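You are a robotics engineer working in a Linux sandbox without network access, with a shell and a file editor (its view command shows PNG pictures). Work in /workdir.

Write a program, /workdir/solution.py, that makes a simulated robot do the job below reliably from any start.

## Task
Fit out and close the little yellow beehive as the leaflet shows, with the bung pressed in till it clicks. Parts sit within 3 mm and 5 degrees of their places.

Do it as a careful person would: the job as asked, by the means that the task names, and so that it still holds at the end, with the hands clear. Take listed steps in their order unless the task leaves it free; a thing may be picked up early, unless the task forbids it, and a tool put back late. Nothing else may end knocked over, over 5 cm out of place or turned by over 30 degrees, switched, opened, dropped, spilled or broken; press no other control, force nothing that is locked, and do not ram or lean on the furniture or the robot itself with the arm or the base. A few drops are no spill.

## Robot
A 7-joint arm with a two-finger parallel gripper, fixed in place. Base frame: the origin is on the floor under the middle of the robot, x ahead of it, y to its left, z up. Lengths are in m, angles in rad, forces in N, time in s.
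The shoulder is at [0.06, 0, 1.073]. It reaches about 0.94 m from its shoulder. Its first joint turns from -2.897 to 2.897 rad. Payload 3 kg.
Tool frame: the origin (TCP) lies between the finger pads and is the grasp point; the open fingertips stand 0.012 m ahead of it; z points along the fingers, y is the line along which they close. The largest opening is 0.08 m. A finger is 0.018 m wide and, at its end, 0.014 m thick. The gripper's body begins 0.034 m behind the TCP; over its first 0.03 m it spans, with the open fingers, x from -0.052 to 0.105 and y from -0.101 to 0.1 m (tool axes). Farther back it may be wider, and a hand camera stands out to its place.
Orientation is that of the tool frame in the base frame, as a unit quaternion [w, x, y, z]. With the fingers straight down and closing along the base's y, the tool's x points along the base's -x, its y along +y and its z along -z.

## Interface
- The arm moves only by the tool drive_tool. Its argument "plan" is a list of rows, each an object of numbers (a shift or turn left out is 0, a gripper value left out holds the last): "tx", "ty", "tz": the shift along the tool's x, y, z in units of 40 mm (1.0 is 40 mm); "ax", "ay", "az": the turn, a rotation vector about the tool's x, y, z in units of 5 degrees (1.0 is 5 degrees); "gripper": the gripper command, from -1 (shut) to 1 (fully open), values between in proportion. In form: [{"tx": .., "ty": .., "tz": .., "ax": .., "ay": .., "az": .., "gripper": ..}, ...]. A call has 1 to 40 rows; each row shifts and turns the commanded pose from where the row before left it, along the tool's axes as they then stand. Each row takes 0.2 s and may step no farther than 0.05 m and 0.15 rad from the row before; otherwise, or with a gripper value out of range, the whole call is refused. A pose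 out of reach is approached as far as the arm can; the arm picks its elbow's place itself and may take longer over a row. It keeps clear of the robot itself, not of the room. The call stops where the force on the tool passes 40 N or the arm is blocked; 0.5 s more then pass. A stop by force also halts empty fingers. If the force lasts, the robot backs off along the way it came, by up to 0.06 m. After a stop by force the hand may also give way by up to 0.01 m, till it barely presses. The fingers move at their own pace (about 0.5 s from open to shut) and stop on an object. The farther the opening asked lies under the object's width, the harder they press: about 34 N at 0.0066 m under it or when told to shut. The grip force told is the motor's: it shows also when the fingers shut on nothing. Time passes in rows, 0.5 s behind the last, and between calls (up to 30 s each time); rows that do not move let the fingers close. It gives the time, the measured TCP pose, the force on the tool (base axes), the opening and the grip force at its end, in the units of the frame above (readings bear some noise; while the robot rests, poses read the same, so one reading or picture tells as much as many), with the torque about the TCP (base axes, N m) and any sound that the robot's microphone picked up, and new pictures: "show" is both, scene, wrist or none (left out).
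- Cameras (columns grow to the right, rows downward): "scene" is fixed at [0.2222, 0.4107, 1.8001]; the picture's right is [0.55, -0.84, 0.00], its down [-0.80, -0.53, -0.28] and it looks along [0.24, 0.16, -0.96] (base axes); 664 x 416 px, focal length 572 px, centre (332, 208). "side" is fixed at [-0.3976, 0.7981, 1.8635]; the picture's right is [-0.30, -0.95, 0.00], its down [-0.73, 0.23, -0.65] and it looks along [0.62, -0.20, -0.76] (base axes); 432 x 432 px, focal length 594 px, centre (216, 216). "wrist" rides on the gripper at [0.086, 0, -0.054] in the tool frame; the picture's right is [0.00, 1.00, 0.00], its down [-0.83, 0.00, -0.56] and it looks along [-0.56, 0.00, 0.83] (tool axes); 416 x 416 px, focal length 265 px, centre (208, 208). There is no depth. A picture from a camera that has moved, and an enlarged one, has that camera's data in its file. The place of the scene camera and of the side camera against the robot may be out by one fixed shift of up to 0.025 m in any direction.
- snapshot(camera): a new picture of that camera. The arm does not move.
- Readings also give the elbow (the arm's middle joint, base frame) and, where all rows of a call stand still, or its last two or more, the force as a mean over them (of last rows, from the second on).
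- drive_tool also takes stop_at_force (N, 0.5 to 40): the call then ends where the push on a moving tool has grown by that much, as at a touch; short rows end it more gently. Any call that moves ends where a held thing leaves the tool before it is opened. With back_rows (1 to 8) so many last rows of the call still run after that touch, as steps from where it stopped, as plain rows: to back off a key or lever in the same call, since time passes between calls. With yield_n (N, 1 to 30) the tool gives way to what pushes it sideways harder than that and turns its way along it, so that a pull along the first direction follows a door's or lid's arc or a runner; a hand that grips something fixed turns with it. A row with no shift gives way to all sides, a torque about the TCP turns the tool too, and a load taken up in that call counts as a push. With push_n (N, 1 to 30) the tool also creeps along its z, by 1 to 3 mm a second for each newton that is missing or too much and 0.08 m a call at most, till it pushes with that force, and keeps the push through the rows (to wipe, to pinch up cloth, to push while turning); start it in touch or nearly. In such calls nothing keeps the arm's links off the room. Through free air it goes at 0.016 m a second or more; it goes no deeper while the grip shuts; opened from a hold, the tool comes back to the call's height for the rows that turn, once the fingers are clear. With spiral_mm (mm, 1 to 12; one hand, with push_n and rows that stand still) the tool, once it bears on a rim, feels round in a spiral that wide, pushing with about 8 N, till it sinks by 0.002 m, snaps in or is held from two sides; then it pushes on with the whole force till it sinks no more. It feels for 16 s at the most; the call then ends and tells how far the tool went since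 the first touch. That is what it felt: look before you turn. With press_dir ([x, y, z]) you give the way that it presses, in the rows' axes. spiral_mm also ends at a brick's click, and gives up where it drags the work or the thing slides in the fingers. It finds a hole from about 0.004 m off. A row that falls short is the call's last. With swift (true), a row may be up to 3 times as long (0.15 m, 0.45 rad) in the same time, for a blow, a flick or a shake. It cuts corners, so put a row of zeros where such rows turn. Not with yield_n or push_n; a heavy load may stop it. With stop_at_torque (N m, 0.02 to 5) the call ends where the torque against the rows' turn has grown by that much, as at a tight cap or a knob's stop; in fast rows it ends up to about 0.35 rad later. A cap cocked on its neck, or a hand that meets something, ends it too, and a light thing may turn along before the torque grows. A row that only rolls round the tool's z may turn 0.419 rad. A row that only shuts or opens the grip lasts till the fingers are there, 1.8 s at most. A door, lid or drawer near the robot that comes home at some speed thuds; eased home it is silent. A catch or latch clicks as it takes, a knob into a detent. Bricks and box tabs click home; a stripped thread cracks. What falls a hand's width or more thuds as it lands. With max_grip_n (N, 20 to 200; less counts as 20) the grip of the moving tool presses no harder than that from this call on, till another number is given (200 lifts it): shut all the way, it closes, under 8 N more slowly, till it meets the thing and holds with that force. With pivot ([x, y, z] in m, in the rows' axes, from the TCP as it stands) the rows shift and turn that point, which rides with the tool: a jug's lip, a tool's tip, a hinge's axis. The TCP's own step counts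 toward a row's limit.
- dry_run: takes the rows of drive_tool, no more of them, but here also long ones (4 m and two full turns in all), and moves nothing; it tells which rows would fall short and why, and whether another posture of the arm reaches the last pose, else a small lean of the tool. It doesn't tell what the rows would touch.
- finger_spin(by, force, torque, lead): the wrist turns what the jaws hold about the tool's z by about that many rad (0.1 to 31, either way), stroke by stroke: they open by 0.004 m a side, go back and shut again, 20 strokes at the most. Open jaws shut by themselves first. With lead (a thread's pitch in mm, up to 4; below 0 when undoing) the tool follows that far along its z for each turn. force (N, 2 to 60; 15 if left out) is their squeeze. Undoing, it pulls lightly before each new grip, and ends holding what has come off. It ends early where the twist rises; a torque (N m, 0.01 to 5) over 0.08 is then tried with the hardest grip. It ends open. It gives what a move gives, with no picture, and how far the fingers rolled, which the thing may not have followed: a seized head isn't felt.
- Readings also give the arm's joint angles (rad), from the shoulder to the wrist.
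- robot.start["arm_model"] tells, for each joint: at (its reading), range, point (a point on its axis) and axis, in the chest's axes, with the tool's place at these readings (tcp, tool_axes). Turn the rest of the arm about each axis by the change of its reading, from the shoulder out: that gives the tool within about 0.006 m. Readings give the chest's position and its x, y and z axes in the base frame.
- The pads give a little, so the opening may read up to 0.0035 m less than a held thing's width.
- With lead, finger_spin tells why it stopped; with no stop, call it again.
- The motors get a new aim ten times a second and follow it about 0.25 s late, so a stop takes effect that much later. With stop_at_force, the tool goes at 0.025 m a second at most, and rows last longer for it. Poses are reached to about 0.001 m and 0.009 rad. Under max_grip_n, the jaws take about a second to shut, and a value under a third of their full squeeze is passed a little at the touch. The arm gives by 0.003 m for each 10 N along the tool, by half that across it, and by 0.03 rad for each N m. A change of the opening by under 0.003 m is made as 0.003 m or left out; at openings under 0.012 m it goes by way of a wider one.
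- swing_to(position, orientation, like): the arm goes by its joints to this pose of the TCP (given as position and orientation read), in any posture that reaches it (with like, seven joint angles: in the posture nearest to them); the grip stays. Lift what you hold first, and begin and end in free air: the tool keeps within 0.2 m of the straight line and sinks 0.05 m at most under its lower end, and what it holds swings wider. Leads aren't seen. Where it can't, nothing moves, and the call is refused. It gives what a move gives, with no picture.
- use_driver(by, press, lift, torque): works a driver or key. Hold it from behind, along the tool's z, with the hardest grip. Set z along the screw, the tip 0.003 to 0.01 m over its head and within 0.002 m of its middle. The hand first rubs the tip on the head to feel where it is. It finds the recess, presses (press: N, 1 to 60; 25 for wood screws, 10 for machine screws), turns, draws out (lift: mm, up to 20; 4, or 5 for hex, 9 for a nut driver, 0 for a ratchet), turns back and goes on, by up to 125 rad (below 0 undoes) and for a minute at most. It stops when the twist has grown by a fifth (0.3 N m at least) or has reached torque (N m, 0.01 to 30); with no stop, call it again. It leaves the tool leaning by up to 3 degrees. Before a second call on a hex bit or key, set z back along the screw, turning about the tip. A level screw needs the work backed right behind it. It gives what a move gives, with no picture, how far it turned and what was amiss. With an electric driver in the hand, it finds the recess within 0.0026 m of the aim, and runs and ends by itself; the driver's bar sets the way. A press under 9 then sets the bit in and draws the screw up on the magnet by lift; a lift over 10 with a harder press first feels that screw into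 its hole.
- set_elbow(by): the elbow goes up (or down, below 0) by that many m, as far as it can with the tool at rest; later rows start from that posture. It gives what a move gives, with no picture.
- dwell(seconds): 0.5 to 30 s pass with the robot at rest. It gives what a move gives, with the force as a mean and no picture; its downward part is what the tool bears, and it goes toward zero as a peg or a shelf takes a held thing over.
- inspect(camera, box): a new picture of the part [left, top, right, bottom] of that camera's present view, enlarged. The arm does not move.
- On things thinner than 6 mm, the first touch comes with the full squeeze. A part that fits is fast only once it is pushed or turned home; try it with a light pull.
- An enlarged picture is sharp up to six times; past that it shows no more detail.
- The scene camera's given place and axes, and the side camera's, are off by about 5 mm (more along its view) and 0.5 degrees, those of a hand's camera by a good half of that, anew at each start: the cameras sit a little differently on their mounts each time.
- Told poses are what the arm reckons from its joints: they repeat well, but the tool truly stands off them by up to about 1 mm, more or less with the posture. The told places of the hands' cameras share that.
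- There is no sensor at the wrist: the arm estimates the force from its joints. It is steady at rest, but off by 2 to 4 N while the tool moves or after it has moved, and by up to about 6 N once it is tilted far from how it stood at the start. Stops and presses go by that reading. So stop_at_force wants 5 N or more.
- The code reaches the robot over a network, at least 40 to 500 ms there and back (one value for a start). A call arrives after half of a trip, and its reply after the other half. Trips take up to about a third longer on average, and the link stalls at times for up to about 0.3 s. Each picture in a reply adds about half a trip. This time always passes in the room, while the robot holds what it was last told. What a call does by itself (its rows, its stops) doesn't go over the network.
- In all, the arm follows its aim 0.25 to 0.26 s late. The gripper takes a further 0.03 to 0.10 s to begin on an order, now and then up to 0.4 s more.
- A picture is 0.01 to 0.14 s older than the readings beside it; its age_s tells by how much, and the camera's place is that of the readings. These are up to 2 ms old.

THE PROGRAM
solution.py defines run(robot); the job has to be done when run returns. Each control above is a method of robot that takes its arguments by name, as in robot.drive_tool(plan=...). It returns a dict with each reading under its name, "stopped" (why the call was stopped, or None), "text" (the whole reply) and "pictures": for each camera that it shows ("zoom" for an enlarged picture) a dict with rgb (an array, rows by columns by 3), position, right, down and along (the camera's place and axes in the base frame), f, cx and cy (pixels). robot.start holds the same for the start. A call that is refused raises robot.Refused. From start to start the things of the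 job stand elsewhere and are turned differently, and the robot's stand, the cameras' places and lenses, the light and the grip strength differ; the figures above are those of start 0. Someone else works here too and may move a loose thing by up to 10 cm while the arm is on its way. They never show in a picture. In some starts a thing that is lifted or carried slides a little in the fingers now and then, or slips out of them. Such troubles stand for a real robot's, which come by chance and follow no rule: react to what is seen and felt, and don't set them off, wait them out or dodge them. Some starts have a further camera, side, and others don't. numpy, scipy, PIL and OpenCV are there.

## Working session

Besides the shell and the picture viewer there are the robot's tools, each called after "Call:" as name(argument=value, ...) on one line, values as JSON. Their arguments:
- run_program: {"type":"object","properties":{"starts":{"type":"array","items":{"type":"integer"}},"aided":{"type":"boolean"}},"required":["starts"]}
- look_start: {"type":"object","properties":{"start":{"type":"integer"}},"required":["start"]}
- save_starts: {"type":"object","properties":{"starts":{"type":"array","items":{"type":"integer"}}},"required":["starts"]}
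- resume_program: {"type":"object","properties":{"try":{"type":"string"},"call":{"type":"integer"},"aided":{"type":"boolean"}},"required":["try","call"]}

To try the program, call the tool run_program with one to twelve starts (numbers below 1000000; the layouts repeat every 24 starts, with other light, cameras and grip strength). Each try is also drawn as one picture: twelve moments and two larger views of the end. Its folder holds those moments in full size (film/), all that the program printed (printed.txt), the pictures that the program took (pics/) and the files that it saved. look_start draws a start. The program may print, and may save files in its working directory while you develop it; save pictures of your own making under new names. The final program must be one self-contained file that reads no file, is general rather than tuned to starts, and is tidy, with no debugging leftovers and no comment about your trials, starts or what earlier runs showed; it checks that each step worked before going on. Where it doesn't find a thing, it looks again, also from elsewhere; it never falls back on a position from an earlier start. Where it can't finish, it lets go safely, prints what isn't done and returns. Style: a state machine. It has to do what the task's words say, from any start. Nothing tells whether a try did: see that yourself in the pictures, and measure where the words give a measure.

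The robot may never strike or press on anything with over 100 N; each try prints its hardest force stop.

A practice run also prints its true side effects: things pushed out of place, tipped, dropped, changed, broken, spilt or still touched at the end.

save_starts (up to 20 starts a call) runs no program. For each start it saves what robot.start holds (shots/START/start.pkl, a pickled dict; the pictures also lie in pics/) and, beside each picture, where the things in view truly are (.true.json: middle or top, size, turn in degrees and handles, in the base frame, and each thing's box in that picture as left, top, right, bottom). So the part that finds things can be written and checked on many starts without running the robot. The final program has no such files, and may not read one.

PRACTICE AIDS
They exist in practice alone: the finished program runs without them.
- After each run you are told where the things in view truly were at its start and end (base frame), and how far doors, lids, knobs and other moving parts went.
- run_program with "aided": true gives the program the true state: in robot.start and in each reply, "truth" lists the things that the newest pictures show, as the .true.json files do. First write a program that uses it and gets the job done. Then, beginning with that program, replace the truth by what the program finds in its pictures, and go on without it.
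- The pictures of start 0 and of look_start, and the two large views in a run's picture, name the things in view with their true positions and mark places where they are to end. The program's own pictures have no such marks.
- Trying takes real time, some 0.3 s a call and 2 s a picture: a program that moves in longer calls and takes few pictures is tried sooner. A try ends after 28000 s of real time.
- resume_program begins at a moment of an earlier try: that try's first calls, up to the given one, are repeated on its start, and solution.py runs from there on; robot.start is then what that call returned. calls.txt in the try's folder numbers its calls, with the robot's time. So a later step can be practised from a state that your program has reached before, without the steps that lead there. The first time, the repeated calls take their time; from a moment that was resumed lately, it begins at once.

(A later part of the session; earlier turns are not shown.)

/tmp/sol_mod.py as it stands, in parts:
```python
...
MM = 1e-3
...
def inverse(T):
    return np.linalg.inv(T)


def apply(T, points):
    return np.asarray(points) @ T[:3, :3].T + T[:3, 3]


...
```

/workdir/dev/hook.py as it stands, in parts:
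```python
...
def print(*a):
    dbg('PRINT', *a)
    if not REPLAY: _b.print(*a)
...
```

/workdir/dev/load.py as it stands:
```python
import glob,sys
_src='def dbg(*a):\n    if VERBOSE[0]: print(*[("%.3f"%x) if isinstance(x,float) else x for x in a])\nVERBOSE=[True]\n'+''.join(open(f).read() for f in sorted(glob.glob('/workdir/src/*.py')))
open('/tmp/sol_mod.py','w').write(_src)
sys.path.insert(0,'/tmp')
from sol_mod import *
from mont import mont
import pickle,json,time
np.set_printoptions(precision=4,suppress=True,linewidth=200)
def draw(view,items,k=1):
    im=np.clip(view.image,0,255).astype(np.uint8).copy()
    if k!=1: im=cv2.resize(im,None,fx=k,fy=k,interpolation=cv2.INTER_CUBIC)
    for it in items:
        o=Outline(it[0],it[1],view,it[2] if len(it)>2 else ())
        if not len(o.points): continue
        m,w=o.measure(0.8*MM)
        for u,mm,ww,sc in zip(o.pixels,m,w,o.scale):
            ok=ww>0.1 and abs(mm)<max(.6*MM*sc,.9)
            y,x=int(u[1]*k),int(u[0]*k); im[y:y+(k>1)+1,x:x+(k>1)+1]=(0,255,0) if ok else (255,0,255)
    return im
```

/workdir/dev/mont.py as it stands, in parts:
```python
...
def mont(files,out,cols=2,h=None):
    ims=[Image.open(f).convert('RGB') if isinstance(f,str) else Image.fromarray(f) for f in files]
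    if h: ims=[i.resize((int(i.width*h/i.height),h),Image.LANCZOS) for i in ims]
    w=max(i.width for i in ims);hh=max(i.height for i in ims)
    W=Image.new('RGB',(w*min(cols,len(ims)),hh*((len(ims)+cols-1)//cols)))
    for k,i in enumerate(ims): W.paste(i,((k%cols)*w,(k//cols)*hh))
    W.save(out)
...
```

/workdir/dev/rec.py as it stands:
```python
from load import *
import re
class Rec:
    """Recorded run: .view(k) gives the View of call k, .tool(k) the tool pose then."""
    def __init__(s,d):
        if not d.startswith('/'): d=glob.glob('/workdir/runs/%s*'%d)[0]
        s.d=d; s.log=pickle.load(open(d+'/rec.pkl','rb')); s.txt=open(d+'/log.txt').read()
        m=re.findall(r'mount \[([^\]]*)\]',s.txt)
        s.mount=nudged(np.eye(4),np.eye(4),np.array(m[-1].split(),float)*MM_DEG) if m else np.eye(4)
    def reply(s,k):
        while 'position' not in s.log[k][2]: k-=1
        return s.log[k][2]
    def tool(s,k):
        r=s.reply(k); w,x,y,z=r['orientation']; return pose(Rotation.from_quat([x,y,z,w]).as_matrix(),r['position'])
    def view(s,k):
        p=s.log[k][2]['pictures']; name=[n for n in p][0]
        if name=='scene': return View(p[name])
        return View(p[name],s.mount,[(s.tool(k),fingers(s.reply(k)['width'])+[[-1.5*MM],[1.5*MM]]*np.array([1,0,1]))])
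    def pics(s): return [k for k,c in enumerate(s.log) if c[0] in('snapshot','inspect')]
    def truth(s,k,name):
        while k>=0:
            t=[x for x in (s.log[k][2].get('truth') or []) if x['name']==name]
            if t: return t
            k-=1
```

Call:
run_program(starts=[1,2,3,4,6,7,8,9,10,11], aided=true)

```text
start 1: the program ran to its end; ended at 865 s after 523 calls; force stops 0; side effects: mh roof is still touched; picture: runs/016_start1/film.png
truly, at the start (base frame, m): comb frame middle [0.344, 0.506, 0.797], turned 136.0 degrees; comb frame middle [0.31, 0.539, 0.797], turned 136.0 degrees; comb frame middle [0.276, 0.571, 0.797], turned 136.0 degrees; comb frame middle [0.242, 0.604, 0.797], turned 136.0 degrees; queen excluder middle [0.464, 0.627, 0.789], turned 132.0 degrees; bee feeder middle [0.389, 0.668, 0.784], turned 127.0 degrees; entrance block middle [0.107, 0.577, 0.751], turned 10.0 degrees; crown board middle [0.64, 0.194, 0.75], turned 135.0 degrees; hive roof middle [0.792, 0.261, 0.768], turned 131.0 degrees; feed hole bung middle [0.271, 0.721, 0.749], turned 46.0 degrees; beehive leaflet middle [0.33, 0.259, 0.873], turned 135.0 degrees; mating hive body middle [0.511, 0.441, 0.79], turned 135.0 degrees; frame holder middle [0.293, 0.555, 0.79], turned 136.0 degrees; excluder holder middle [0.462, 0.629, 0.751], turned 132.0 degrees
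truly, at the end (base frame, m): comb frame middle [0.481, 0.445, 0.797], turned 135.0 degrees; comb frame middle [0.506, 0.422, 0.797], turned 135.0 degrees; comb frame middle [0.529, 0.397, 0.797], turned 135.0 degrees; comb frame middle [0.553, 0.373, 0.797], turned 135.0 degrees; queen excluder middle [0.464, 0.462, 0.794], turned -45.0 degrees; bee feeder middle [0.446, 0.481, 0.794], turned -45.0 degrees; entrance block middle [0.57, 0.461, 0.761], turned -45.0 degrees; crown board middle [0.485, 0.423, 0.85], turned 135.0 degrees; hive roof middle [0.485, 0.424, 0.913], turned -46.0 degrees; feed hole bung middle [0.482, 0.42, 0.852], turned 17.0 degrees; mating hive body middle [0.51, 0.443, 0.79], turned 135.0 degrees; beehive leaflet middle [0.33, 0.259, 0.873], turned 135.0 degrees; excluder holder middle [0.462, 0.628, 0.751], turned 132.0 degrees; frame holder middle [0.294, 0.554, 0.79], turned 136.0 degrees
Not done: roof

start 2: the program ran to its end; ended at 734 s after 472 calls; force stops 0; side effects: mh bung is still touched; picture: runs/016_start2/film.png
truly, at the start (base frame, m): comb frame middle [0.656, 0.488, 0.797], turned -47.0 degrees; comb frame middle [0.688, 0.453, 0.797], turned -47.0 degrees; comb frame middle [0.72, 0.419, 0.797], turned -47.0 degrees; comb frame middle [0.752, 0.385, 0.797], turned -47.0 degrees; queen excluder middle [0.545, 0.382, 0.789], turned -50.0 degrees; bee feeder middle [0.596, 0.326, 0.784], turned -46.0 degrees; entrance block middle [0.596, 0.224, 0.751], turned 74.0 degrees; crown board middle [0.338, 0.772, 0.75], turned -49.0 degrees; hive roof middle [0.207, 0.678, 0.768], turned -47.0 degrees; feed hole bung middle [0.649, 0.289, 0.749], turned 29.0 degrees
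truly, at the end (base frame, m): comb frame middle [0.435, 0.618, 0.797], turned -45.0 degrees; comb frame middle [0.459, 0.594, 0.797], turned 135.0 degrees; comb frame middle [0.484, 0.57, 0.797], turned 135.0 degrees; comb frame middle [0.508, 0.546, 0.797], turned -45.0 degrees; queen excluder middle [0.524, 0.53, 0.794], turned 135.0 degrees; bee feeder middle [0.543, 0.51, 0.794], turned 135.0 degrees; entrance block middle [0.419, 0.532, 0.761], turned -45.0 degrees; crown board middle [0.495, 0.566, 0.85], turned -45.0 degrees; hive roof middle [0.207, 0.678, 0.768], turned -47.0 degrees; feed hole bung middle [0.477, 0.543, 0.897], turned 58.0 degrees; mating hive body middle [0.479, 0.549, 0.79], turned -45.0 degrees; excluder holder middle [0.546, 0.38, 0.751], turned -50.0 degrees; beehive leaflet middle [0.66, 0.731, 0.873], turned -45.0 degrees; frame holder middle [0.705, 0.436, 0.79], turned -47.0 degrees
Not done: bung, roof

start 3: the program ran to its end; ended at 200 s after 125 calls; force stops 0; side effects: mh grid is still touched; picture: runs/016_start3/film.png
truly, at the start (base frame, m): comb frame middle [0.557, 0.442, 0.797], turned -49.0 degrees; comb frame middle [0.587, 0.407, 0.797], turned -49.0 degrees; comb frame middle [0.618, 0.371, 0.797], turned -49.0 degrees; comb frame middle [0.649, 0.336, 0.797], turned -49.0 degrees; queen excluder middle [0.427, 0.332, 0.789], turned -54.0 degrees; bee feeder middle [0.545, 0.228, 0.784], turned -51.0 degrees; entrance block middle [0.556, 0.157, 0.751], turned 52.0 degrees; crown board middle [0.282, 0.803, 0.75], turned -34.0 degrees; hive roof middle [0.144, 0.637, 0.768], turned -42.0 degrees; feed hole bung middle [0.791, 0.367, 0.749], turned 115.0 degrees
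truly, at the end (base frame, m): comb frame middle [0.557, 0.442, 0.797], turned -49.0 degrees; comb frame middle [0.587, 0.407, 0.797], turned -49.0 degrees; comb frame middle [0.618, 0.371, 0.797], turned -49.0 degrees; comb frame middle [0.649, 0.336, 0.797], turned -49.0 degrees; queen excluder middle [0.398, 0.475, 0.913], turned 135.0 degrees; bee feeder middle [0.545, 0.228, 0.784], turned -51.0 degrees; entrance block middle [0.556, 0.157, 0.751], turned 52.0 degrees; crown board middle [0.282, 0.803, 0.75], turned -34.0 degrees; hive roof middle [0.144, 0.637, 0.768], turned -42.0 degrees; feed hole bung middle [0.791, 0.367, 0.749], turned 115.0 degrees; mating hive body middle [0.373, 0.514, 0.79], turned -45.0 degrees; excluder holder middle [0.429, 0.331, 0.751], turned -54.0 degrees; frame holder middle [0.603, 0.389, 0.79], turned -49.0 degrees; beehive leaflet middle [0.616, 0.637, 0.873], turned -45.0 degrees
Not done: queen excluder, feeder, comb frame 1, comb frame 2, comb frame 3, comb frame 4, entrance block, crown board, bung, roof

start 4: the program ran to its end; ended at 204 s after 125 calls; force stops 0; side effects: mh grid is still touched; picture: runs/016_start4/film.png
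truly, at the start (base frame, m): comb frame middle [0.284, 0.565, 0.797], turned 138.0 degrees; comb frame middle [0.249, 0.597, 0.797], turned 138.0 degrees; comb frame middle [0.214, 0.628, 0.797], turned 138.0 degrees; comb frame middle [0.179, 0.66, 0.797], turned 138.0 degrees; queen excluder middle [0.364, 0.73, 0.789], turned 161.0 degrees; bee feeder middle [0.275, 0.828, 0.784], turned -92.0 degrees; entrance block middle [0.499, 0.623, 0.751], turned 148.0 degrees; crown board middle [0.603, 0.25, 0.75], turned 139.0 degrees; hive roof middle [0.727, 0.357, 0.768], turned 130.0 degrees; feed hole bung middle [0.173, 0.771, 0.749], turned -93.0 degrees; beehive leaflet middle [0.259, 0.33, 0.873], turned 135.0 degrees; frame holder middle [0.232, 0.613, 0.79], turned 138.0 degrees; mating hive body middle [0.44, 0.511, 0.79], turned 135.0 degrees
truly, at the end (base frame, m): comb frame middle [0.284, 0.565, 0.797], turned 138.0 degrees; comb frame middle [0.249, 0.597, 0.797], turned 138.0 degrees; comb frame middle [0.214, 0.628, 0.797], turned 138.0 degrees; comb frame middle [0.179, 0.66, 0.797], turned 138.0 degrees; queen excluder middle [0.401, 0.536, 0.914], turned -45.0 degrees; bee feeder middle [0.275, 0.828, 0.784], turned -92.0 degrees; entrance block middle [0.499, 0.623, 0.751], turned 148.0 degrees; crown board middle [0.603, 0.25, 0.75], turned 139.0 degrees; hive roof middle [0.727, 0.357, 0.768], turned 130.0 degrees; feed hole bung middle [0.173, 0.771, 0.749], turned -93.0 degrees; mating hive body middle [0.44, 0.511, 0.79], turned 135.0 degrees; frame holder middle [0.232, 0.613, 0.79], turned 138.0 degrees; beehive leaflet middle [0.259, 0.33, 0.873], turned 135.0 degrees; excluder holder middle [0.363, 0.73, 0.751], turned 161.0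 degrees
Not done: queen excluder, feeder, comb frame 1, comb frame 2, comb frame 3, comb frame 4, entrance block, crown board, bung, roof

start 6: the program ran to its end; ended at 290 s after 132 calls; force stops 0; side effects: none; picture: runs/016_start6/film.png
truly, at the start (base frame, m): comb frame middle [0.511, 0.484, 0.797], turned -46.0 degrees; comb frame middle [0.544, 0.451, 0.797], turned -46.0 degrees; comb frame middle [0.577, 0.417, 0.797], turned -46.0 degrees; comb frame middle [0.61, 0.384, 0.797], turned -46.0 degrees; queen excluder middle [0.415, 0.35, 0.789], turned -69.0 degrees; bee feeder middle [0.531, 0.292, 0.784], turned -151.0 degrees; entrance block middle [0.705, 0.505, 0.751], turned 143.0 degrees; crown board middle [0.183, 0.81, 0.75], turned -42.0 degrees; hive roof middle [0.099, 0.662, 0.768], turned -48.0 degrees; feed hole bung middle [0.438, 0.248, 0.749], turned 71.0 degrees; excluder holder middle [0.415, 0.348, 0.751], turned -69.0 degrees; mating hive body middle [0.337, 0.549, 0.79], turned -45.0 degrees; frame holder middle [0.56, 0.434, 0.79], turned -46.0 degrees
truly, at the end (base frame, m): comb frame middle [0.511, 0.484, 0.797], turned -46.0 degrees; comb frame middle [0.544, 0.451, 0.797], turned -46.0 degrees; comb frame middle [0.577, 0.417, 0.797], turned -46.0 degrees; comb frame middle [0.609, 0.384, 0.797], turned -45.0 degrees; queen excluder middle [0.384, 0.53, 0.794], turned 135.0 degrees; bee feeder middle [0.401, 0.512, 0.794], turned 135.0 degrees; entrance block middle [0.705, 0.505, 0.751], turned 143.0 degrees; crown board middle [0.183, 0.81, 0.75], turned -42.0 degrees; hive roof middle [0.099, 0.662, 0.768], turned -48.0 degrees; feed hole bung middle [0.438, 0.248, 0.749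], turned 71.0 degrees; mating hive body middle [0.337, 0.549, 0.79], turned -45.0 degrees; excluder holder middle [0.416, 0.347, 0.751], turned -69.0 degrees
Not done: comb frame 1, comb frame 2, comb frame 3, comb frame 4, entrance block, crown board, bung, roof

start 7: the program ran to its end; ended at 146 s after 55 calls; force stops 0; side effects: none; picture: runs/016_start7/film.png
truly, at the start (base frame, m): comb frame middle [0.654, 0.325, 0.797], turned -43.0 degrees; comb frame middle [0.688, 0.293, 0.797], turned -43.0 degrees; comb frame middle [0.722, 0.261, 0.797], turned -43.0 degrees; comb frame middle [0.757, 0.23, 0.797], turned -43.0 degrees; queen excluder middle [0.542, 0.239, 0.789], turned -43.0 degrees; bee feeder middle [0.61, 0.196, 0.784], turned -41.0 degrees; entrance block middle [0.552, 0.111, 0.751], turned 61.0 degrees; crown board middle [0.35, 0.654, 0.75], turned -45.0 degrees; hive roof middle [0.212, 0.559, 0.768], turned -49.0 degrees; feed hole bung middle [0.657, 0.065, 0.749], turned -128.0 degrees; mating hive body middle [0.479, 0.408, 0.79], turned -45.0 degrees
truly, at the end (base frame, m): comb frame middle [0.654, 0.325, 0.797], turned -43.0 degrees; comb frame middle [0.688, 0.293, 0.797], turned -43.0 degrees; comb frame middle [0.722, 0.261, 0.797], turned -43.0 degrees; comb frame middle [0.757, 0.23, 0.797], turned -43.0 degrees; queen excluder middle [0.544, 0.236, 0.789], turned -44.0 degrees; bee feeder middle [0.61, 0.196, 0.784], turned -41.0 degrees; entrance block middle [0.552, 0.111, 0.751], turned 61.0 degrees; crown board middle [0.35, 0.654, 0.75], turned -45.0 degrees; hive roof middle [0.212, 0.559, 0.768], turned -49.0 degrees; feed hole bung middle [0.657, 0.065, 0.749], turned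 -128.0 degrees; mating hive body middle [0.479, 0.408, 0.79], turned -45.0 degrees; excluder holder middle [0.544, 0.237, 0.751], turned -44.0 degrees
Not done: queen excluder, feeder, comb frame 1, comb frame 2, comb frame 3, comb frame 4, entrance block, crown board, bung, roof

start 8: the program ran to its end; ended at 993 s after 513 calls; force stops 0; side effects: none; picture: runs/016_start8/film.png
truly, at the start (base frame, m): comb frame middle [0.664, 0.488, 0.797], turned -45.0 degrees; comb frame middle [0.698, 0.455, 0.797], turned -45.0 degrees; comb frame middle [0.731, 0.422, 0.797], turned -45.0 degrees; comb frame middle [0.764, 0.388, 0.797], turned -45.0 degrees; queen excluder middle [0.556, 0.394, 0.789], turned -53.0 degrees; bee feeder middle [0.822, 0.345, 0.784], turned -18.0 degrees; entrance block middle [0.629, 0.342, 0.751], turned 35.0 degrees; crown board middle [0.35, 0.795, 0.75], turned -45.0 degrees; hive roof middle [0.214, 0.711, 0.768], turned -49.0 degrees; feed hole bung middle [0.567, 0.271, 0.749], turned -107.0 degrees; mating hive body middle [0.479, 0.549, 0.79], turned -45.0 degrees
truly, at the end (base frame, m): comb frame middle [0.436, 0.617, 0.797], turned 135.0 degrees; comb frame middle [0.46, 0.595, 0.797], turned -45.0 degrees; comb frame middle [0.485, 0.57, 0.797], turned -45.0 degrees; comb frame middle [0.508, 0.547, 0.797], turned 135.0 degrees; queen excluder middle [0.525, 0.53, 0.794], turned 135.0 degrees; bee feeder middle [0.543, 0.51, 0.794], turned -45.0 degrees; entrance block middle [0.419, 0.532, 0.761], turned -45.0 degrees; crown board middle [0.492, 0.561, 0.85], turned -45.0 degrees; hive roof middle [0.493, 0.56, 0.858], turned -45.0 degrees; feed hole bung middle [0.492, 0.561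, 0.849], turned 58.0 degrees; mating hive body middle [0.48, 0.549, 0.79], turned -45.0 degrees; excluder holder middle [0.557, 0.393, 0.751], turned -53.0 degrees; beehive leaflet middle [0.66, 0.731, 0.873], turned -45.0 degrees; frame holder middle [0.714, 0.438, 0.79], turned -45.0 degrees

start 9: the program ran to its end; ended at 673 s after 436 calls; force stops 0; side effects: none; picture: runs/016_start9/film.png
truly, at the start (base frame, m): comb frame middle [0.735, 0.276, 0.797], turned -45.0 degrees; comb frame middle [0.768, 0.243, 0.797], turned -45.0 degrees; comb frame middle [0.802, 0.209, 0.797], turned -45.0 degrees; comb frame middle [0.835, 0.176, 0.797], turned -45.0 degrees; queen excluder middle [0.636, 0.173, 0.789], turned -42.0 degrees; bee feeder middle [0.446, 0.247, 0.784], turned 40.0 degrees; entrance block middle [0.738, 0.138, 0.751], turned 142.0 degrees; crown board middle [0.421, 0.583, 0.75], turned -45.0 degrees; hive roof middle [0.304, 0.448, 0.768], turned -47.0 degrees; feed hole bung middle [0.74, -0.028, 0.749], turned 87.0 degrees; grooved post middle [0.217, 0.801, 0.81], turned 45.0 degrees; gauze panel middle [0.069, 0.737, 0.794], turned 45.0 degrees; gauze panel middle [0.04, 0.766, 0.794], turned 45.0 degrees; grooved post middle [0.176, 0.842, 0.81], turned 45.0 degrees
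truly, at the end (base frame, m): comb frame middle [0.506, 0.406, 0.797], turned -45.0 degrees; comb frame middle [0.53, 0.382, 0.797], turned -45.0 degrees; comb frame middle [0.554, 0.358, 0.797], turned -45.0 degrees; comb frame middle [0.579, 0.334, 0.797], turned -45.0 degrees; queen excluder middle [0.594, 0.317, 0.794], turned -45.0 degrees; bee feeder middle [0.613, 0.298, 0.794], turned 135.0 degrees; entrance block middle [0.49, 0.32, 0.761], turned 135.0 degrees; crown board middle [0.563, 0.349, 0.85], turned -46.0 degrees; hive roof middle [0.564, 0.349, 0.858], turned -46.0 degrees; feed hole bung middle [0.563, 0.349, 0.849], turned -4.0 degrees; mating hive body middle [0.55, 0.337, 0.79], turned -45.0 degrees; excluder holder middle [0.637, 0.173, 0.751], turned -42.0 degrees; beehive leaflet middle [0.731, 0.519, 0.873], turned -45.0 degrees; frame holder middle [0.785, 0.226, 0.79], turned -45.0 degrees

start 10: the program ran to its end; ended at 178 s after 130 calls; force stops 0; side effects: mh grid is still touched; picture: runs/016_start10/film.png
truly, at the start (base frame, m): comb frame middle [0.346, 0.5, 0.797], turned 135.0 degrees; comb frame middle [0.313, 0.533, 0.797], turned 135.0 degrees; comb frame middle [0.28, 0.567, 0.797], turned 135.0 degrees; comb frame middle [0.247, 0.6, 0.797], turned 135.0 degrees; queen excluder middle [0.453, 0.602, 0.789], turned 134.0 degrees; bee feeder middle [0.593, 0.595, 0.784], turned -138.0 degrees; entrance block middle [0.367, 0.634, 0.751], turned -153.0 degrees; crown board middle [0.674, 0.072, 0.75], turned -93.0 degrees; hive roof middle [0.787, 0.296, 0.768], turned 130.0 degrees; feed hole bung middle [0.403, 0.736, 0.749], turned -108.0 degrees; beehive leaflet middle [0.298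, 0.297, 0.873], turned 136.0 degrees; frame holder middle [0.297, 0.55, 0.79], turned 135.0 degrees; mating hive body middle [0.511, 0.441, 0.79], turned 135.0 degrees; excluder holder middle [0.451, 0.603, 0.751], turned 134.0 degrees
truly, at the end (base frame, m): comb frame middle [0.346, 0.5, 0.797], turned 135.0 degrees; comb frame middle [0.313, 0.533, 0.797], turned 135.0 degrees; comb frame middle [0.28, 0.567, 0.797], turned 135.0 degrees; comb frame middle [0.247, 0.6, 0.797], turned 135.0 degrees; queen excluder middle [0.475, 0.47, 0.912], turned -45.0 degrees; bee feeder middle [0.593, 0.595, 0.784], turned -138.0 degrees; entrance block middle [0.367, 0.634, 0.751], turned -153.0 degrees; crown board middle [0.674, 0.072, 0.75], turned -93.0 degrees; hive roof middle [0.787, 0.296, 0.768], turned 130.0 degrees; feed hole bung middle [0.403, 0.736, 0.749], turned -108.0 degrees; mating hive body middle [0.511, 0.441, 0.79], turned 135.0 degrees; excluder holder middle [0.453, 0.602, 0.751], turned 133.0 degrees; frame holder middle [0.297, 0.55, 0.79], turned 135.0 degrees; beehive leaflet middle [0.298, 0.297, 0.873], turned 136.0 degrees
Not done: queen excluder, feeder, comb frame 1, comb frame 2, comb frame 3, comb frame 4, entrance block, crown board, bung, roof

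start 11: the program ran to its end; ended at 732 s after 464 calls; force stops 0; side effects: mh bung is still touched; picture: runs/016_start11/film.png
truly, at the start (base frame, m): comb frame middle [0.645, 0.497, 0.797], turned -50.0 degrees; comb frame middle [0.675, 0.461, 0.797], turned -50.0 degrees; comb frame middle [0.704, 0.425, 0.797], turned -50.0 degrees; comb frame middle [0.734, 0.388, 0.797], turned -50.0 degrees; queen excluder middle [0.52, 0.356, 0.789], turned -28.0 degrees; bee feeder middle [0.588, 0.289, 0.784], turned 152.0 degrees; entrance block middle [0.692, 0.265, 0.751], turned 70.0 degrees; crown board middle [0.332, 0.801, 0.75], turned -46.0 degrees; hive roof middle [0.218, 0.693, 0.768], turned -45.0 degrees; feed hole bung middle [0.791, 0.342, 0.749], turned 57.0 degrees; excluder holder middle [0.522, 0.355, 0.751], turned -28.0 degrees; frame holder middle [0.69, 0.443, 0.79], turned -50.0 degrees
truly, at the end (base frame, m): comb frame middle [0.436, 0.619, 0.797], turned 135.0 degrees; comb frame middle [0.46, 0.595, 0.797], turned -45.0 degrees; comb frame middle [0.485, 0.571, 0.797], turned -45.0 degrees; comb frame middle [0.509, 0.546, 0.797], turned 135.0 degrees; queen excluder middle [0.526, 0.53, 0.794], turned 135.0 degrees; bee feeder middle [0.544, 0.51, 0.794], turned -45.0 degrees; entrance block middle [0.419, 0.532, 0.761], turned 135.0 degrees; crown board middle [0.493, 0.563, 0.85], turned -45.0 degrees; hive roof middle [0.218, 0.693, 0.768], turned -45.0 degrees; feed hole bung middle [0.491, 0.569, 0.896], turned 101.0 degrees; mating hive body middle [0.48, 0.549, 0.79], turned -45.0 degrees; beehive leaflet middle [0.66, 0.731, 0.873], turned -45.0 degrees; excluder holder middle [0.521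, 0.355, 0.751], turned -28.0 degrees; frame holder middle [0.69, 0.441, 0.79], turned -50.0 degrees
Not done: bung, roof
```

```bash
cd /workdir && python dev/ev.py 016 | cut -c1-260; for s in 3 4 10; do echo "--- $s"; W=150 dev/lg 016_start$s/ 'shut' 2>/dev/null | head -0; done; sed -i 's#/workdir/runs/$1\*/log.txt#$(ls -d /workdir/runs/$1 /workdir/runs/$1_* 2>/dev/null | head -1)/log.txt#' dev/lg; W=130 dev/lg 016_start3 shut | head -24
```

```text
016_start1 524 BAD 1.1 1.0 1.1 0.3 1.1 1.1 0.3 14.3 18.6/18 56.2 HELD1@216 HELD1@216 INSERT FAILED@228 HELD1@404 HELD1@409 BASE NOT@450 INSERT FAILED@465 INSERT FAILED@474 INSERT FAILED@483 INSERT FAILED@496 INSERT FAILED@508 INSERT FAILED@521 PRINT@522
016_start2 473 BAD 0.8 0.4 0.7 0.8 0.3 0.3 0.7 5.4 53.6/4 320.6/2 INSERT FAILED@177 HELD1@382 INSERT FAILED@399 INSERT FAILED@410 INSERT FAILED@423 INSERT FAILED@438 INSERT FAILED@453 HELD1@456 INSERT FAILED@470 PRINT@471
016_start3 126 BAD 122.2/2 269.7/6 170.4/4 202.5/4 235.1/4 268.1/4 417.5/83 311.6/11 446.9 280.7/3 HELD1@47 INSERT FAILED@56 INSERT FAILED@67 INSERT FAILED@78 INSERT FAILED@93 HELD1@98 INSERT FAILED@106 HELD1@109 HELD1@111 INSERT FAILED@123 PRINT@124
016_start4 126 BAD 120.3/4 295.9/47 137.6/3 169.4/3 201.9/3 234.8/3 94.9/13 320.2/4 386.1 343.5/5 INSERT FAILED@57 HELD1@60 INSERT FAILED@71 INSERT FAILED@82 INSERT FAILED@93 INSERT FAILED@108 INSERT FAILED@123 PRINT@124
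016_start6 133 BAD 1.9 1.9 158.4 190.4 223.0 255.9 429.0/8 315.3/3 340.9 284.8/3 HELD1@84 SLIPPED@113 SEARCH@113 PRINT@131
016_start7 56 BAD 153.6/2 185.8/4 167.2/2 200.0/2 233.2/2 266.6/2 309.6/74 290.7 404.8 324.9/4 SLIPPED@35 SEARCH@35 PRINT@54
016_start8 514 OK  0.8 1.4 0.9 0.8 0.8 1.3 1.1 1.0 1.0 1.8 HELD1@398 INSERT FAILED@412 INSERT FAILED@427 HELD1@430 INSERT FAILED@441 INSERT FAILED@452 HELD1@455 BASE NOT@496
016_start9 437 OK  1.3 1.4 0.7 0.3 0.3 0.3 0.7 0.8 0.8 1.5 HELD1@119 HELD1@371 HELD1@376 BASE NOT@416
016_start10 131 BAD 118.7/2 186.5/87 147.8 179.7 212.2 245.1 269.3/72 409.6/48 337.3 330.2/5 HELD1@45 INSERT FAILED@57 INSERT FAILED@68 INSERT FAILED@83 HELD1@86 HELD1@90 HELD1@92 HELD1@94 INSERT FAILED@102 HELD1@105 HELD1@109 HELD1@111 HELD1@113 INSERT FAILED
016_start11 465 BAD 1.1 0.4 0.7 1.1 0.8 0.7 1.1 1.3 47.6/15 317.6 SEARCH@268 INSERT FAILED@308 HELD1@384 INSERT FAILED@397 INSERT FAILED@410 INSERT FAILED@421 INSERT FAILED@432 INSERT FAILED@447 INSERT FAILED@462 PRINT@463
--- 3
--- 4
--- 10
[34] shut 3.500 [ 0.02 0.03 -0.41 0.01 0.19 0.21] [ 0.5 -2.1 -0.3]
[35] lookout [ 0 10. 125.]
[40] held0 1.000 [-0.3 -0.1 -0.7 -0.1 -0.5 -0.1] seen 0.485
[40] follow hive body 0.964 [-0.1 -0.3 0.2 0 0. 0 ] seen 0.685
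[45] held0 1.000 [ 0.2 -0.1 -0.7 -0.2 -0.5 -0.1] seen 0.471
[45] follow hive body 0.973 [0 0.1 0 0 0. 0 ] seen 0.690
[47] held0 0.879 [ 0 0.1 -0.2 -0.3 -0.4 -0.1] seen 0.485
[47] HELD1 1.000 [ 1.2 0.1 -0.4 -0.3 2.2 -0.1]
[47] follow hive body 0.963 [0 0.1 0.1 0 0 0 ] seen 0.528
[49] held0 1.000 [ 1.4 0 -0.9 -0.2 2.1 0 ] seen 0.500
[49] follow hive body 0.982 [-0.1 0 0.2 0 0 0 ] seen 0.551
[55] mouth [0 -0.1 92.7 -0.2 0 0.1]
[56] STOP stopped in row 5: 's line, as far along as the tool got [0.4159, 0.4923, 0.9216] [1.5, -1.2, 1.0]
[56] down False [-0.1 -0.3 88.9 -0.2 0.1 0 ] [ 1.5 -1.2 1. ]
[56] INSERT FAILED 88.933
[59] held0 1.000 [ 2.1 -0.1 -1.2 -0.1 2.1 0 ] seen 0.500
[59] follow hive body 0.970 [-0.1 0.3 -0.1 0 0. 0 ] seen 0.705
[61] held0 1.000 [ 2.4 -0.1 -1.6 -0.1 2. 0.1] seen 0.500
[61] follow hive body 0.927 [ 0.1 0 -0.1 0 0 0 ] seen 0.546
[66] mouth [-0.2 0 92.9 -0.2 0.2 -0.1]
[67] STOP stopped in row 6: 's line, as far along as the tool got [0.4156, 0.4923, 0.9213] [0.9, -2.2, 1.2]
[67] down False [-0.6 -0.1 89.7 -0.3 0.3 -0.1] [ 0.9 -2.2 1.2]
[67] INSERT FAILED 89.720
[70] held0 1.000 [ 2.3 -0.1 -2.3 -0.1 2.3 0.1] seen 0.485
```

```bash
cd /workdir && sed -i "s/s\/the force on the tool changed by as much as was asked; the commanded po\[a-z \]\*\/\/;/s\/stopped in row [0-9]*: the force on the tool changed by as much as was asked[^[]*\/touch \/;/" dev/lg; cat >> dev/rec.py <<'E'
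    def img(s,k):
        p=s.log[k][2]['pictures']; return np.asarray(p[[n for n in p][0]]['rgb'])
    def T(s,k,name,near=None):
        t=s.truth(k,name); 
        if near is not None: t=sorted(t,key=lambda x:np.linalg.norm(np.array(x['centre'])-near))
        return t[0]
def show(ims,cols=3,h=None): mont(ims,'/tmp/a.png',cols,h)
E
cd dev && python - <<'E'
from rec import *
r=Rec('016_start3'); r4=Rec('016_start4'); r10=Rec('016_start10')
print(r4.pics()[14:20],r10.pics()[14:20])
show([r.img(45),r.img(47),r.img(61),r4.img(r4.pics()[16]),r10.img(45),r10.img(47)],3,500)
for k in (34,45,55,56,67,78): print(k,r.T(k,'queen excluder'))
E
```

```text
[50, 60, 62, 64, 74, 76] [45, 47, 60, 62, 71, 73]
34 {'name': 'queen excluder', 'centre': [0.427, 0.332, 0.789], 'size': [0.004, 0.102, 0.088], 'yaw': -54.0, 'tilt': 3, 'foot_top_z': [0.745, 0.833]}
45 {'name': 'queen excluder', 'centre': [0.426, 0.501, 0.919], 'size': [0.004, 0.102, 0.088], 'yaw': 135.0, 'tilt': 1, 'foot_top_z': [0.875, 0.964]}
55 {'name': 'queen excluder', 'centre': [0.415, 0.492, 0.886], 'size': [0.004, 0.102, 0.088], 'yaw': 135.0, 'tilt': 2, 'foot_top_z': [0.84, 0.932]}
56 {'name': 'queen excluder', 'centre': [0.416, 0.492, 0.882], 'size': [0.004, 0.102, 0.088], 'yaw': 135.0, 'tilt': 2, 'foot_top_z': [0.836, 0.928]}
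67 {'name': 'queen excluder', 'centre': [0.415, 0.492, 0.882], 'size': [0.004, 0.102, 0.088], 'yaw': 135.0, 'tilt': 3, 'foot_top_z': [0.835, 0.928]}
78 {'name': 'queen excluder', 'centre': [0.416, 0.491, 0.882], 'size': [0.004, 0.102, 0.088], 'yaw': 135.0, 'tilt': 2, 'foot_top_z': [0.836, 0.928]}
```

View /tmp/a.png

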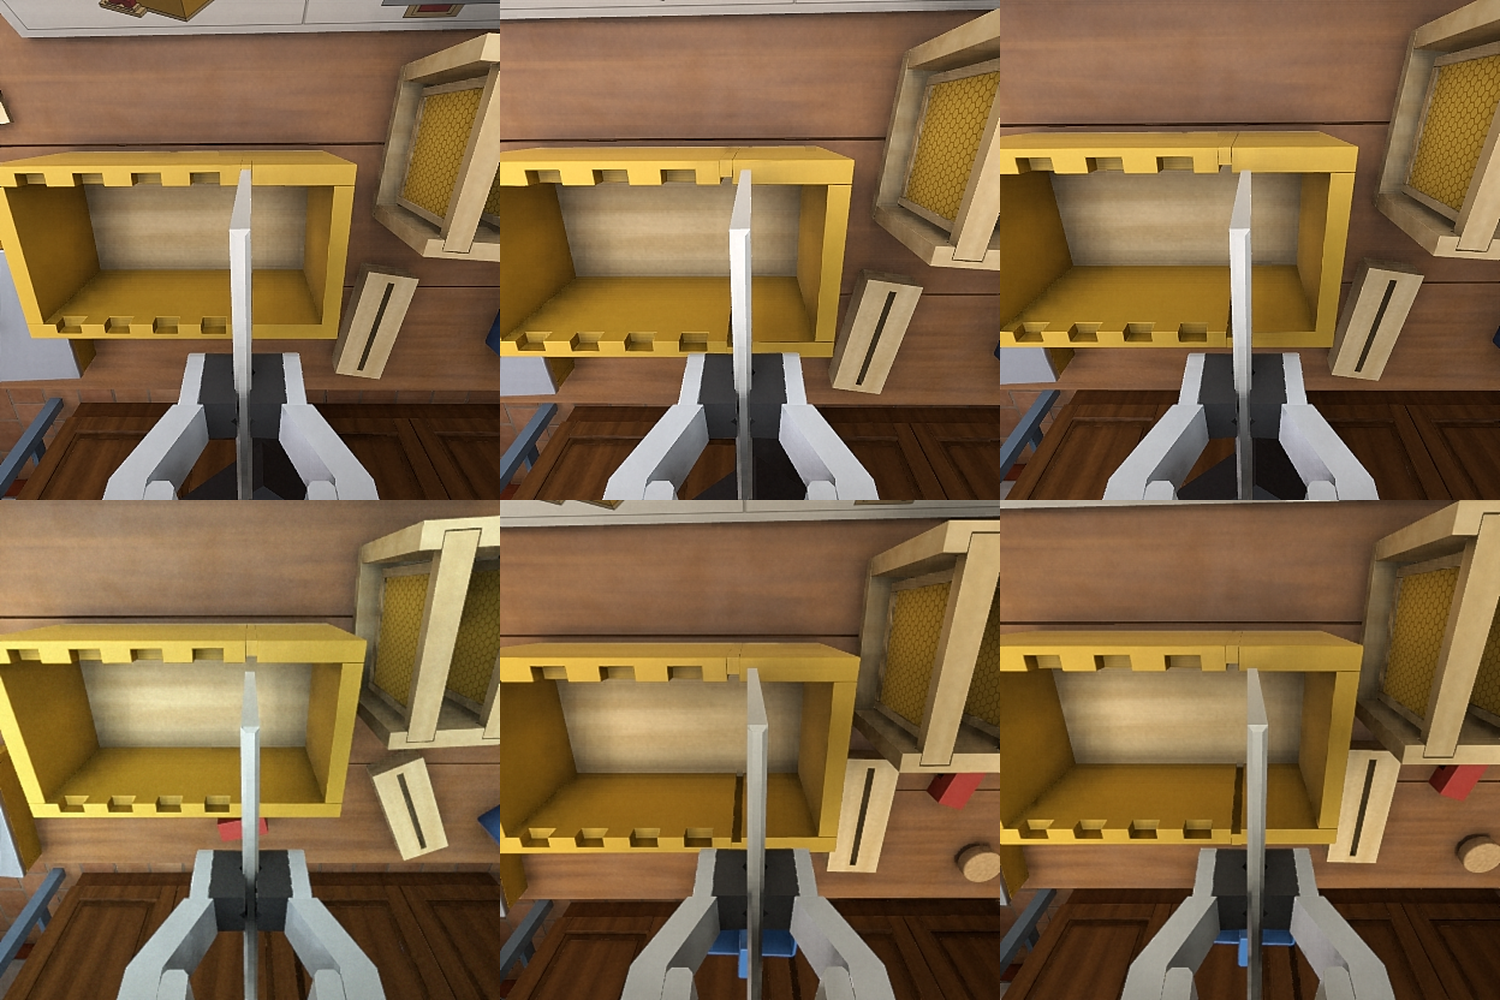

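```bash
cd /workdir && W=220 dev/lg 016_start7 'at grasp' | head -8; W=220 dev/lg 016_start6 'plan 0.[0-9]* .0 0.[0-9] 9' | grep -v find | tail -8; cd dev; python - <<'E'
from rec import *
for n,ks,name in (('016_start7',range(33,38),'queen excluder'),('016_start6',range(111,116),'comb frame')):
    r=Rec(n)
    for k in ks:
        c=r.log[k]; t=r.T(k,name,np.array([.61,.384,.8]))
        print(k,c[0],len(c[1].get('plan',[])),c[2].get('position'),c[2].get('width'),c[2].get('gripper_force'),c[2].get('force'),t['centre'],t['yaw'],t['tilt'])
print(r.log[113][2]['text'][-300:])
E
cd ..; for s in 2 11; do W=110 dev/lg 016_start$s 'follow bung' | head -16; done
```

```text
[33] at grasp [-0.1 -0.09 0.13 -0.27 0.15 -0.28] [-1.6 -1.1 -2.2]
[34] shut 3.600 [-0.15 -0.03 0.01 0.13 0.23 0.38] [-1.6 -1.6 -2.6]
[35] STOP stopped in row 5: the held thing left the tool; the commanded pose is now the measured one [0.5408, 0.2415, 0.8529] [-0.5, -1.3, -4.0]
[35] SLIPPED
[35] == SEARCH queen excluder
[39] find queen excluder False 0.560
[41] find queen excluder False 0.560
[43] find queen excluder False 0.560
33 drive_tool 1 [0.5417, 0.241, 0.8279] 0.0155 0.1 [-1.6, -1.1, -2.2] [0.542, 0.239, 0.789] -43.0 3
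34 drive_tool 2 [0.5417, 0.2411, 0.828] 0.0036 35.4 [-1.6, -1.6, -2.6] [0.542, 0.239, 0.789] -44.0 3
35 drive_tool 5 [0.5408, 0.2415, 0.8529] 0.0 27.2 [-0.5, -1.3, -4.0] [0.544, 0.236, 0.789] -44.0 2
36 drive_tool 14 [0.541, 0.2411, 1.1142] 0.0 27.2 [-0.9, -0.2, -1.5] [0.544, 0.236, 0.789] -44.0 2
37 drive_tool 40 [0.4906, 0.4037, 1.1142] 0.0 27.3 [-0.6, -0.3, -1.3] [0.544, 0.236, 0.789] -44.0 2
111 drive_tool 1 [0.6092, 0.3835, 0.8449] 0.0279 0.2 [-0.4, 0.0, -1.3] [0.61, 0.384, 0.797] -46.0 0
112 drive_tool 2 [0.6091, 0.3835, 0.8448] 0.0147 41.0 [-0.5, -0.1, -1.3] [0.61, 0.384, 0.798] -46.0 0
113 drive_tool 5 [0.6089, 0.3835, 0.8692] 0.0 31.8 [0.2, 0.1, -0.4] [0.61, 0.383, 0.798] -45.0 0
114 drive_tool 13 [0.6081, 0.3837, 1.1119] 0.0 31.5 [0.3, 0.2, -0.8] [0.609, 0.384, 0.797] -45.0 0
115 drive_tool 40 [0.3932, 0.5156, 1.1127] 0.0 32.0 [-0.9, -0.4, 0.0] [0.609, 0.384, 0.797] -45.0 0
8, 0.86, -0.445]
elbow: [0.2201, 0.205, 1.2708]
joints allow a turn about the tool's z of: [2.793, -4.014]
chest position: [0.0, -0.0002, 1.0729]
chest axes: [[1.0, 0.0, 0.0], [0.0, 1.0, 0.0], [0.0, 0.0, 1.0]]
stopped in row 5: the held thing left the tool; the commanded pose is now the measured one
[367] follow bung 0.987 [ 0.6 -0.1 0 0 0 0 ] seen 1.000
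[369] follow bung 0.797 [ 0.6 0.4 0.2 0 0 0 ] seen 1.000
[376] at grasp [ 0.08 -0.08 -0.21 -0.08 -0.14 -0.13] [0.1 1.2 1.8]
[377] shut 36.000 [-0.01 -0.13 0.09 -0.08 -0.14 -0.13] [0.2 1.2 2.2]
[378] lookout [ 0 0 50.]
[382] held0 0.589 [-0.3 0.1 -0.1 0.1 0 0 ] seen 0.846
[382] HELD1 0.741 [ 7.8 0.2 -0.1 0 -13.1 0 ]
[382] follow crown board 0.963 [ 0.2 1.1 0.6 0 0 0.2] seen 0.681
[387] held0 0.720 [ 7.8 0.2 -0.2 0 -13.1 0 ] seen 0.872
[387] follow crown board 0.985 [0 -0.1 0 0. 0 0 ] seen 0.658
[389] held0 0.745 [ 8.3 0.3 -0.2 0 -13.3 0 ] seen 0.872
[389] follow crown board 0.996 [ 0.3 -0.1 0.1 0 0 0 ] seen 0.555
[398] mouth [ 0.3 -0.1 8.6 -0.2 0 -0.3]
[399] STOP touch [0.4963, 0.569, 0.8674] [-0.8, 0.4, 1.1]
[399] down False [ 0.1 -0.1 8.6 -0.2 0 -0.3] [-0.8 0.4 1.1]
[399] INSERT FAILED 8.619
[370] follow bung 0.962 [-1.1 -0.1 0 0 0 0 ] seen 1.000
[372] follow bung 0.852 [ 0.3 0.4 0.1 0 0 0 ] seen 1.000
[378] at grasp [ 0.16 0.06 -0.03 -0.13 0.14 -0.41] [ 0.3 -1.3 0.6]
[379] shut 35.700 [ 0.16 0.06 -0.03 -0.13 0.14 -0.41] [ 0.3 -1.3 0.7]
[380] lookout [ 0 0 50.]
[384] held0 0.542 [-0.5 0.1 0.5 -0.1 -0.3 0 ] seen 0.821
[384] HELD1 0.701 [ 9.9 0 -0.2 0 -14. 0 ]
[384] follow crown board 0.961 [-0.7 0.2 0.2 0 0. 0.3] seen 0.670
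[389] held0 0.619 [ 9.7 0 -0.2 0 -14.1 0 ] seen 0.885
[389] follow crown board 0.957 [0 -0.1 0.2 0 0. 0.1] seen 0.697
[391] held0 0.663 [ 9.7 0 -0.5 0 -14.3 0 ] seen 0.872
[391] follow crown board 0.959 [-0.2 0 -0.1 0 0 0 ] seen 0.620
[396] mouth [ 0.2 -0.1 9.3 0.2 0 -0.1]
[397] STOP touch [0.4924, 0.5716, 0.8701] [0.0, -1.5, 1.8]
[397] down False [ 0.4 -0.1 9.4 0.2 -0.1 -0.1] [ 0 -1.5 1.8]
[397] INSERT FAILED 9.351
```

```bash
cd /workdir/dev && cat > slides.py <<'E'
from rec import *
NAMES=['comb frame','queen excluder','bee feeder','entrance block','crown board','hive roof','feed hole bung']
def holds(r):
    k=0
    while k<len(r.log):
        c=r.log[k]
        if c[0]=='drive_tool' and c[1]['plan'][0].get('gripper')==-1.0 and c[2]['width']>0.002:
            p=np.array(c[2]['position']); t=min([t for t in c[2]['truth'] if t['name'] in NAMES],key=lambda t:np.linalg.norm(np.array([*t['centre'][:2],t['foot_top_z'][1]])-p)*(0.3 if 'crown' in t['name'] else 1))
            j=k+1
            while j<len(r.log) and not(r.log[j][0]=='drive_tool' and ('gripper' in r.log[j][1]['plan'][0] or r.log[j][2]['width']<0.5*c[2]['width'])): j+=1
            yield t['name'],k,j,t
            k=j
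        else: k+=1
if __name__=='__main__':
 for p in sys.argv[1:]:
  for d in sorted(glob.glob('/workdir/runs/%s*'%p)):
    r=Rec(d); out=[]
    for name,k,j,t in holds(r):
        rel0=apply(inverse(r.tool(k)),t['centre']); last=rel0; ev=[]
        for i in range(k+1,j):
            if r.log[i][0]!='drive_tool': continue
            ts=[x for x in r.log[i][2]['truth'] if x['name']==name]
            if not ts: continue
            x=min(ts,key=lambda x:np.linalg.norm(apply(inverse(r.tool(i)),x['centre'])-last)); rel=apply(inverse(r.tool(i)),x['centre'])
            if np.linalg.norm(rel-last)>2.2*MM: ev.append('%d(+%d):%s t%d'%(i,i-k,np.round((rel-rel0)/MM).astype(int),x['tilt'])); last=rel
        if j<len(r.log) and 'gripper' not in r.log[j][1]['plan'][0]: ev.append('OUT %d(+%d)'%(j,j-k))
        if ev: out.append(name.split()[-1]+' '+' '.join(ev[:4]))
    print(d.split('/')[-1],' | '.join(out))
E
python slides.py 016; python - <<'E'
from rec import *
ims=[]
for n,k in(('016_start2',382),('016_start11',384),('015',359)):
    r=Rec(n); im=r.img(k); ims.append(im[200:400,108:308])
r=Rec('016_start1'); ims.append(r.img(216)); ims.append(r.img(404)); ims.append(r.img(409)[200:400,108:308])
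show(ims,3,450)
E
```

```text
016_start1 roof 521(+77):[-2  0  1] t0
016_start10 excluder 34(+3):[3 1 1] t0 79(+48):[5 1 1] t3
016_start11 excluder 39(+5):[-2  2  0] t0 | frame 244(+7):[-2  2  0] t2
016_start2 
016_start3 
016_start4 excluder 39(+3):[ 1 -2  0] t1 57(+21):[ 0 -1  4] t0
016_start6 frame OUT 113(+1)
016_start7 excluder OUT 35(+1)
016_start8 
016_start9 Traceback (most recent call last):
  File "<stdin>", line 5, in <module>
  File "/workdir/dev/rec.py", line 26, in img
    p=s.log[k][2]['pictures']; return np.asarray(p[[n for n in p][0]]['rgb'])
      ~~~~~^^^
IndexError: list index out of range
```

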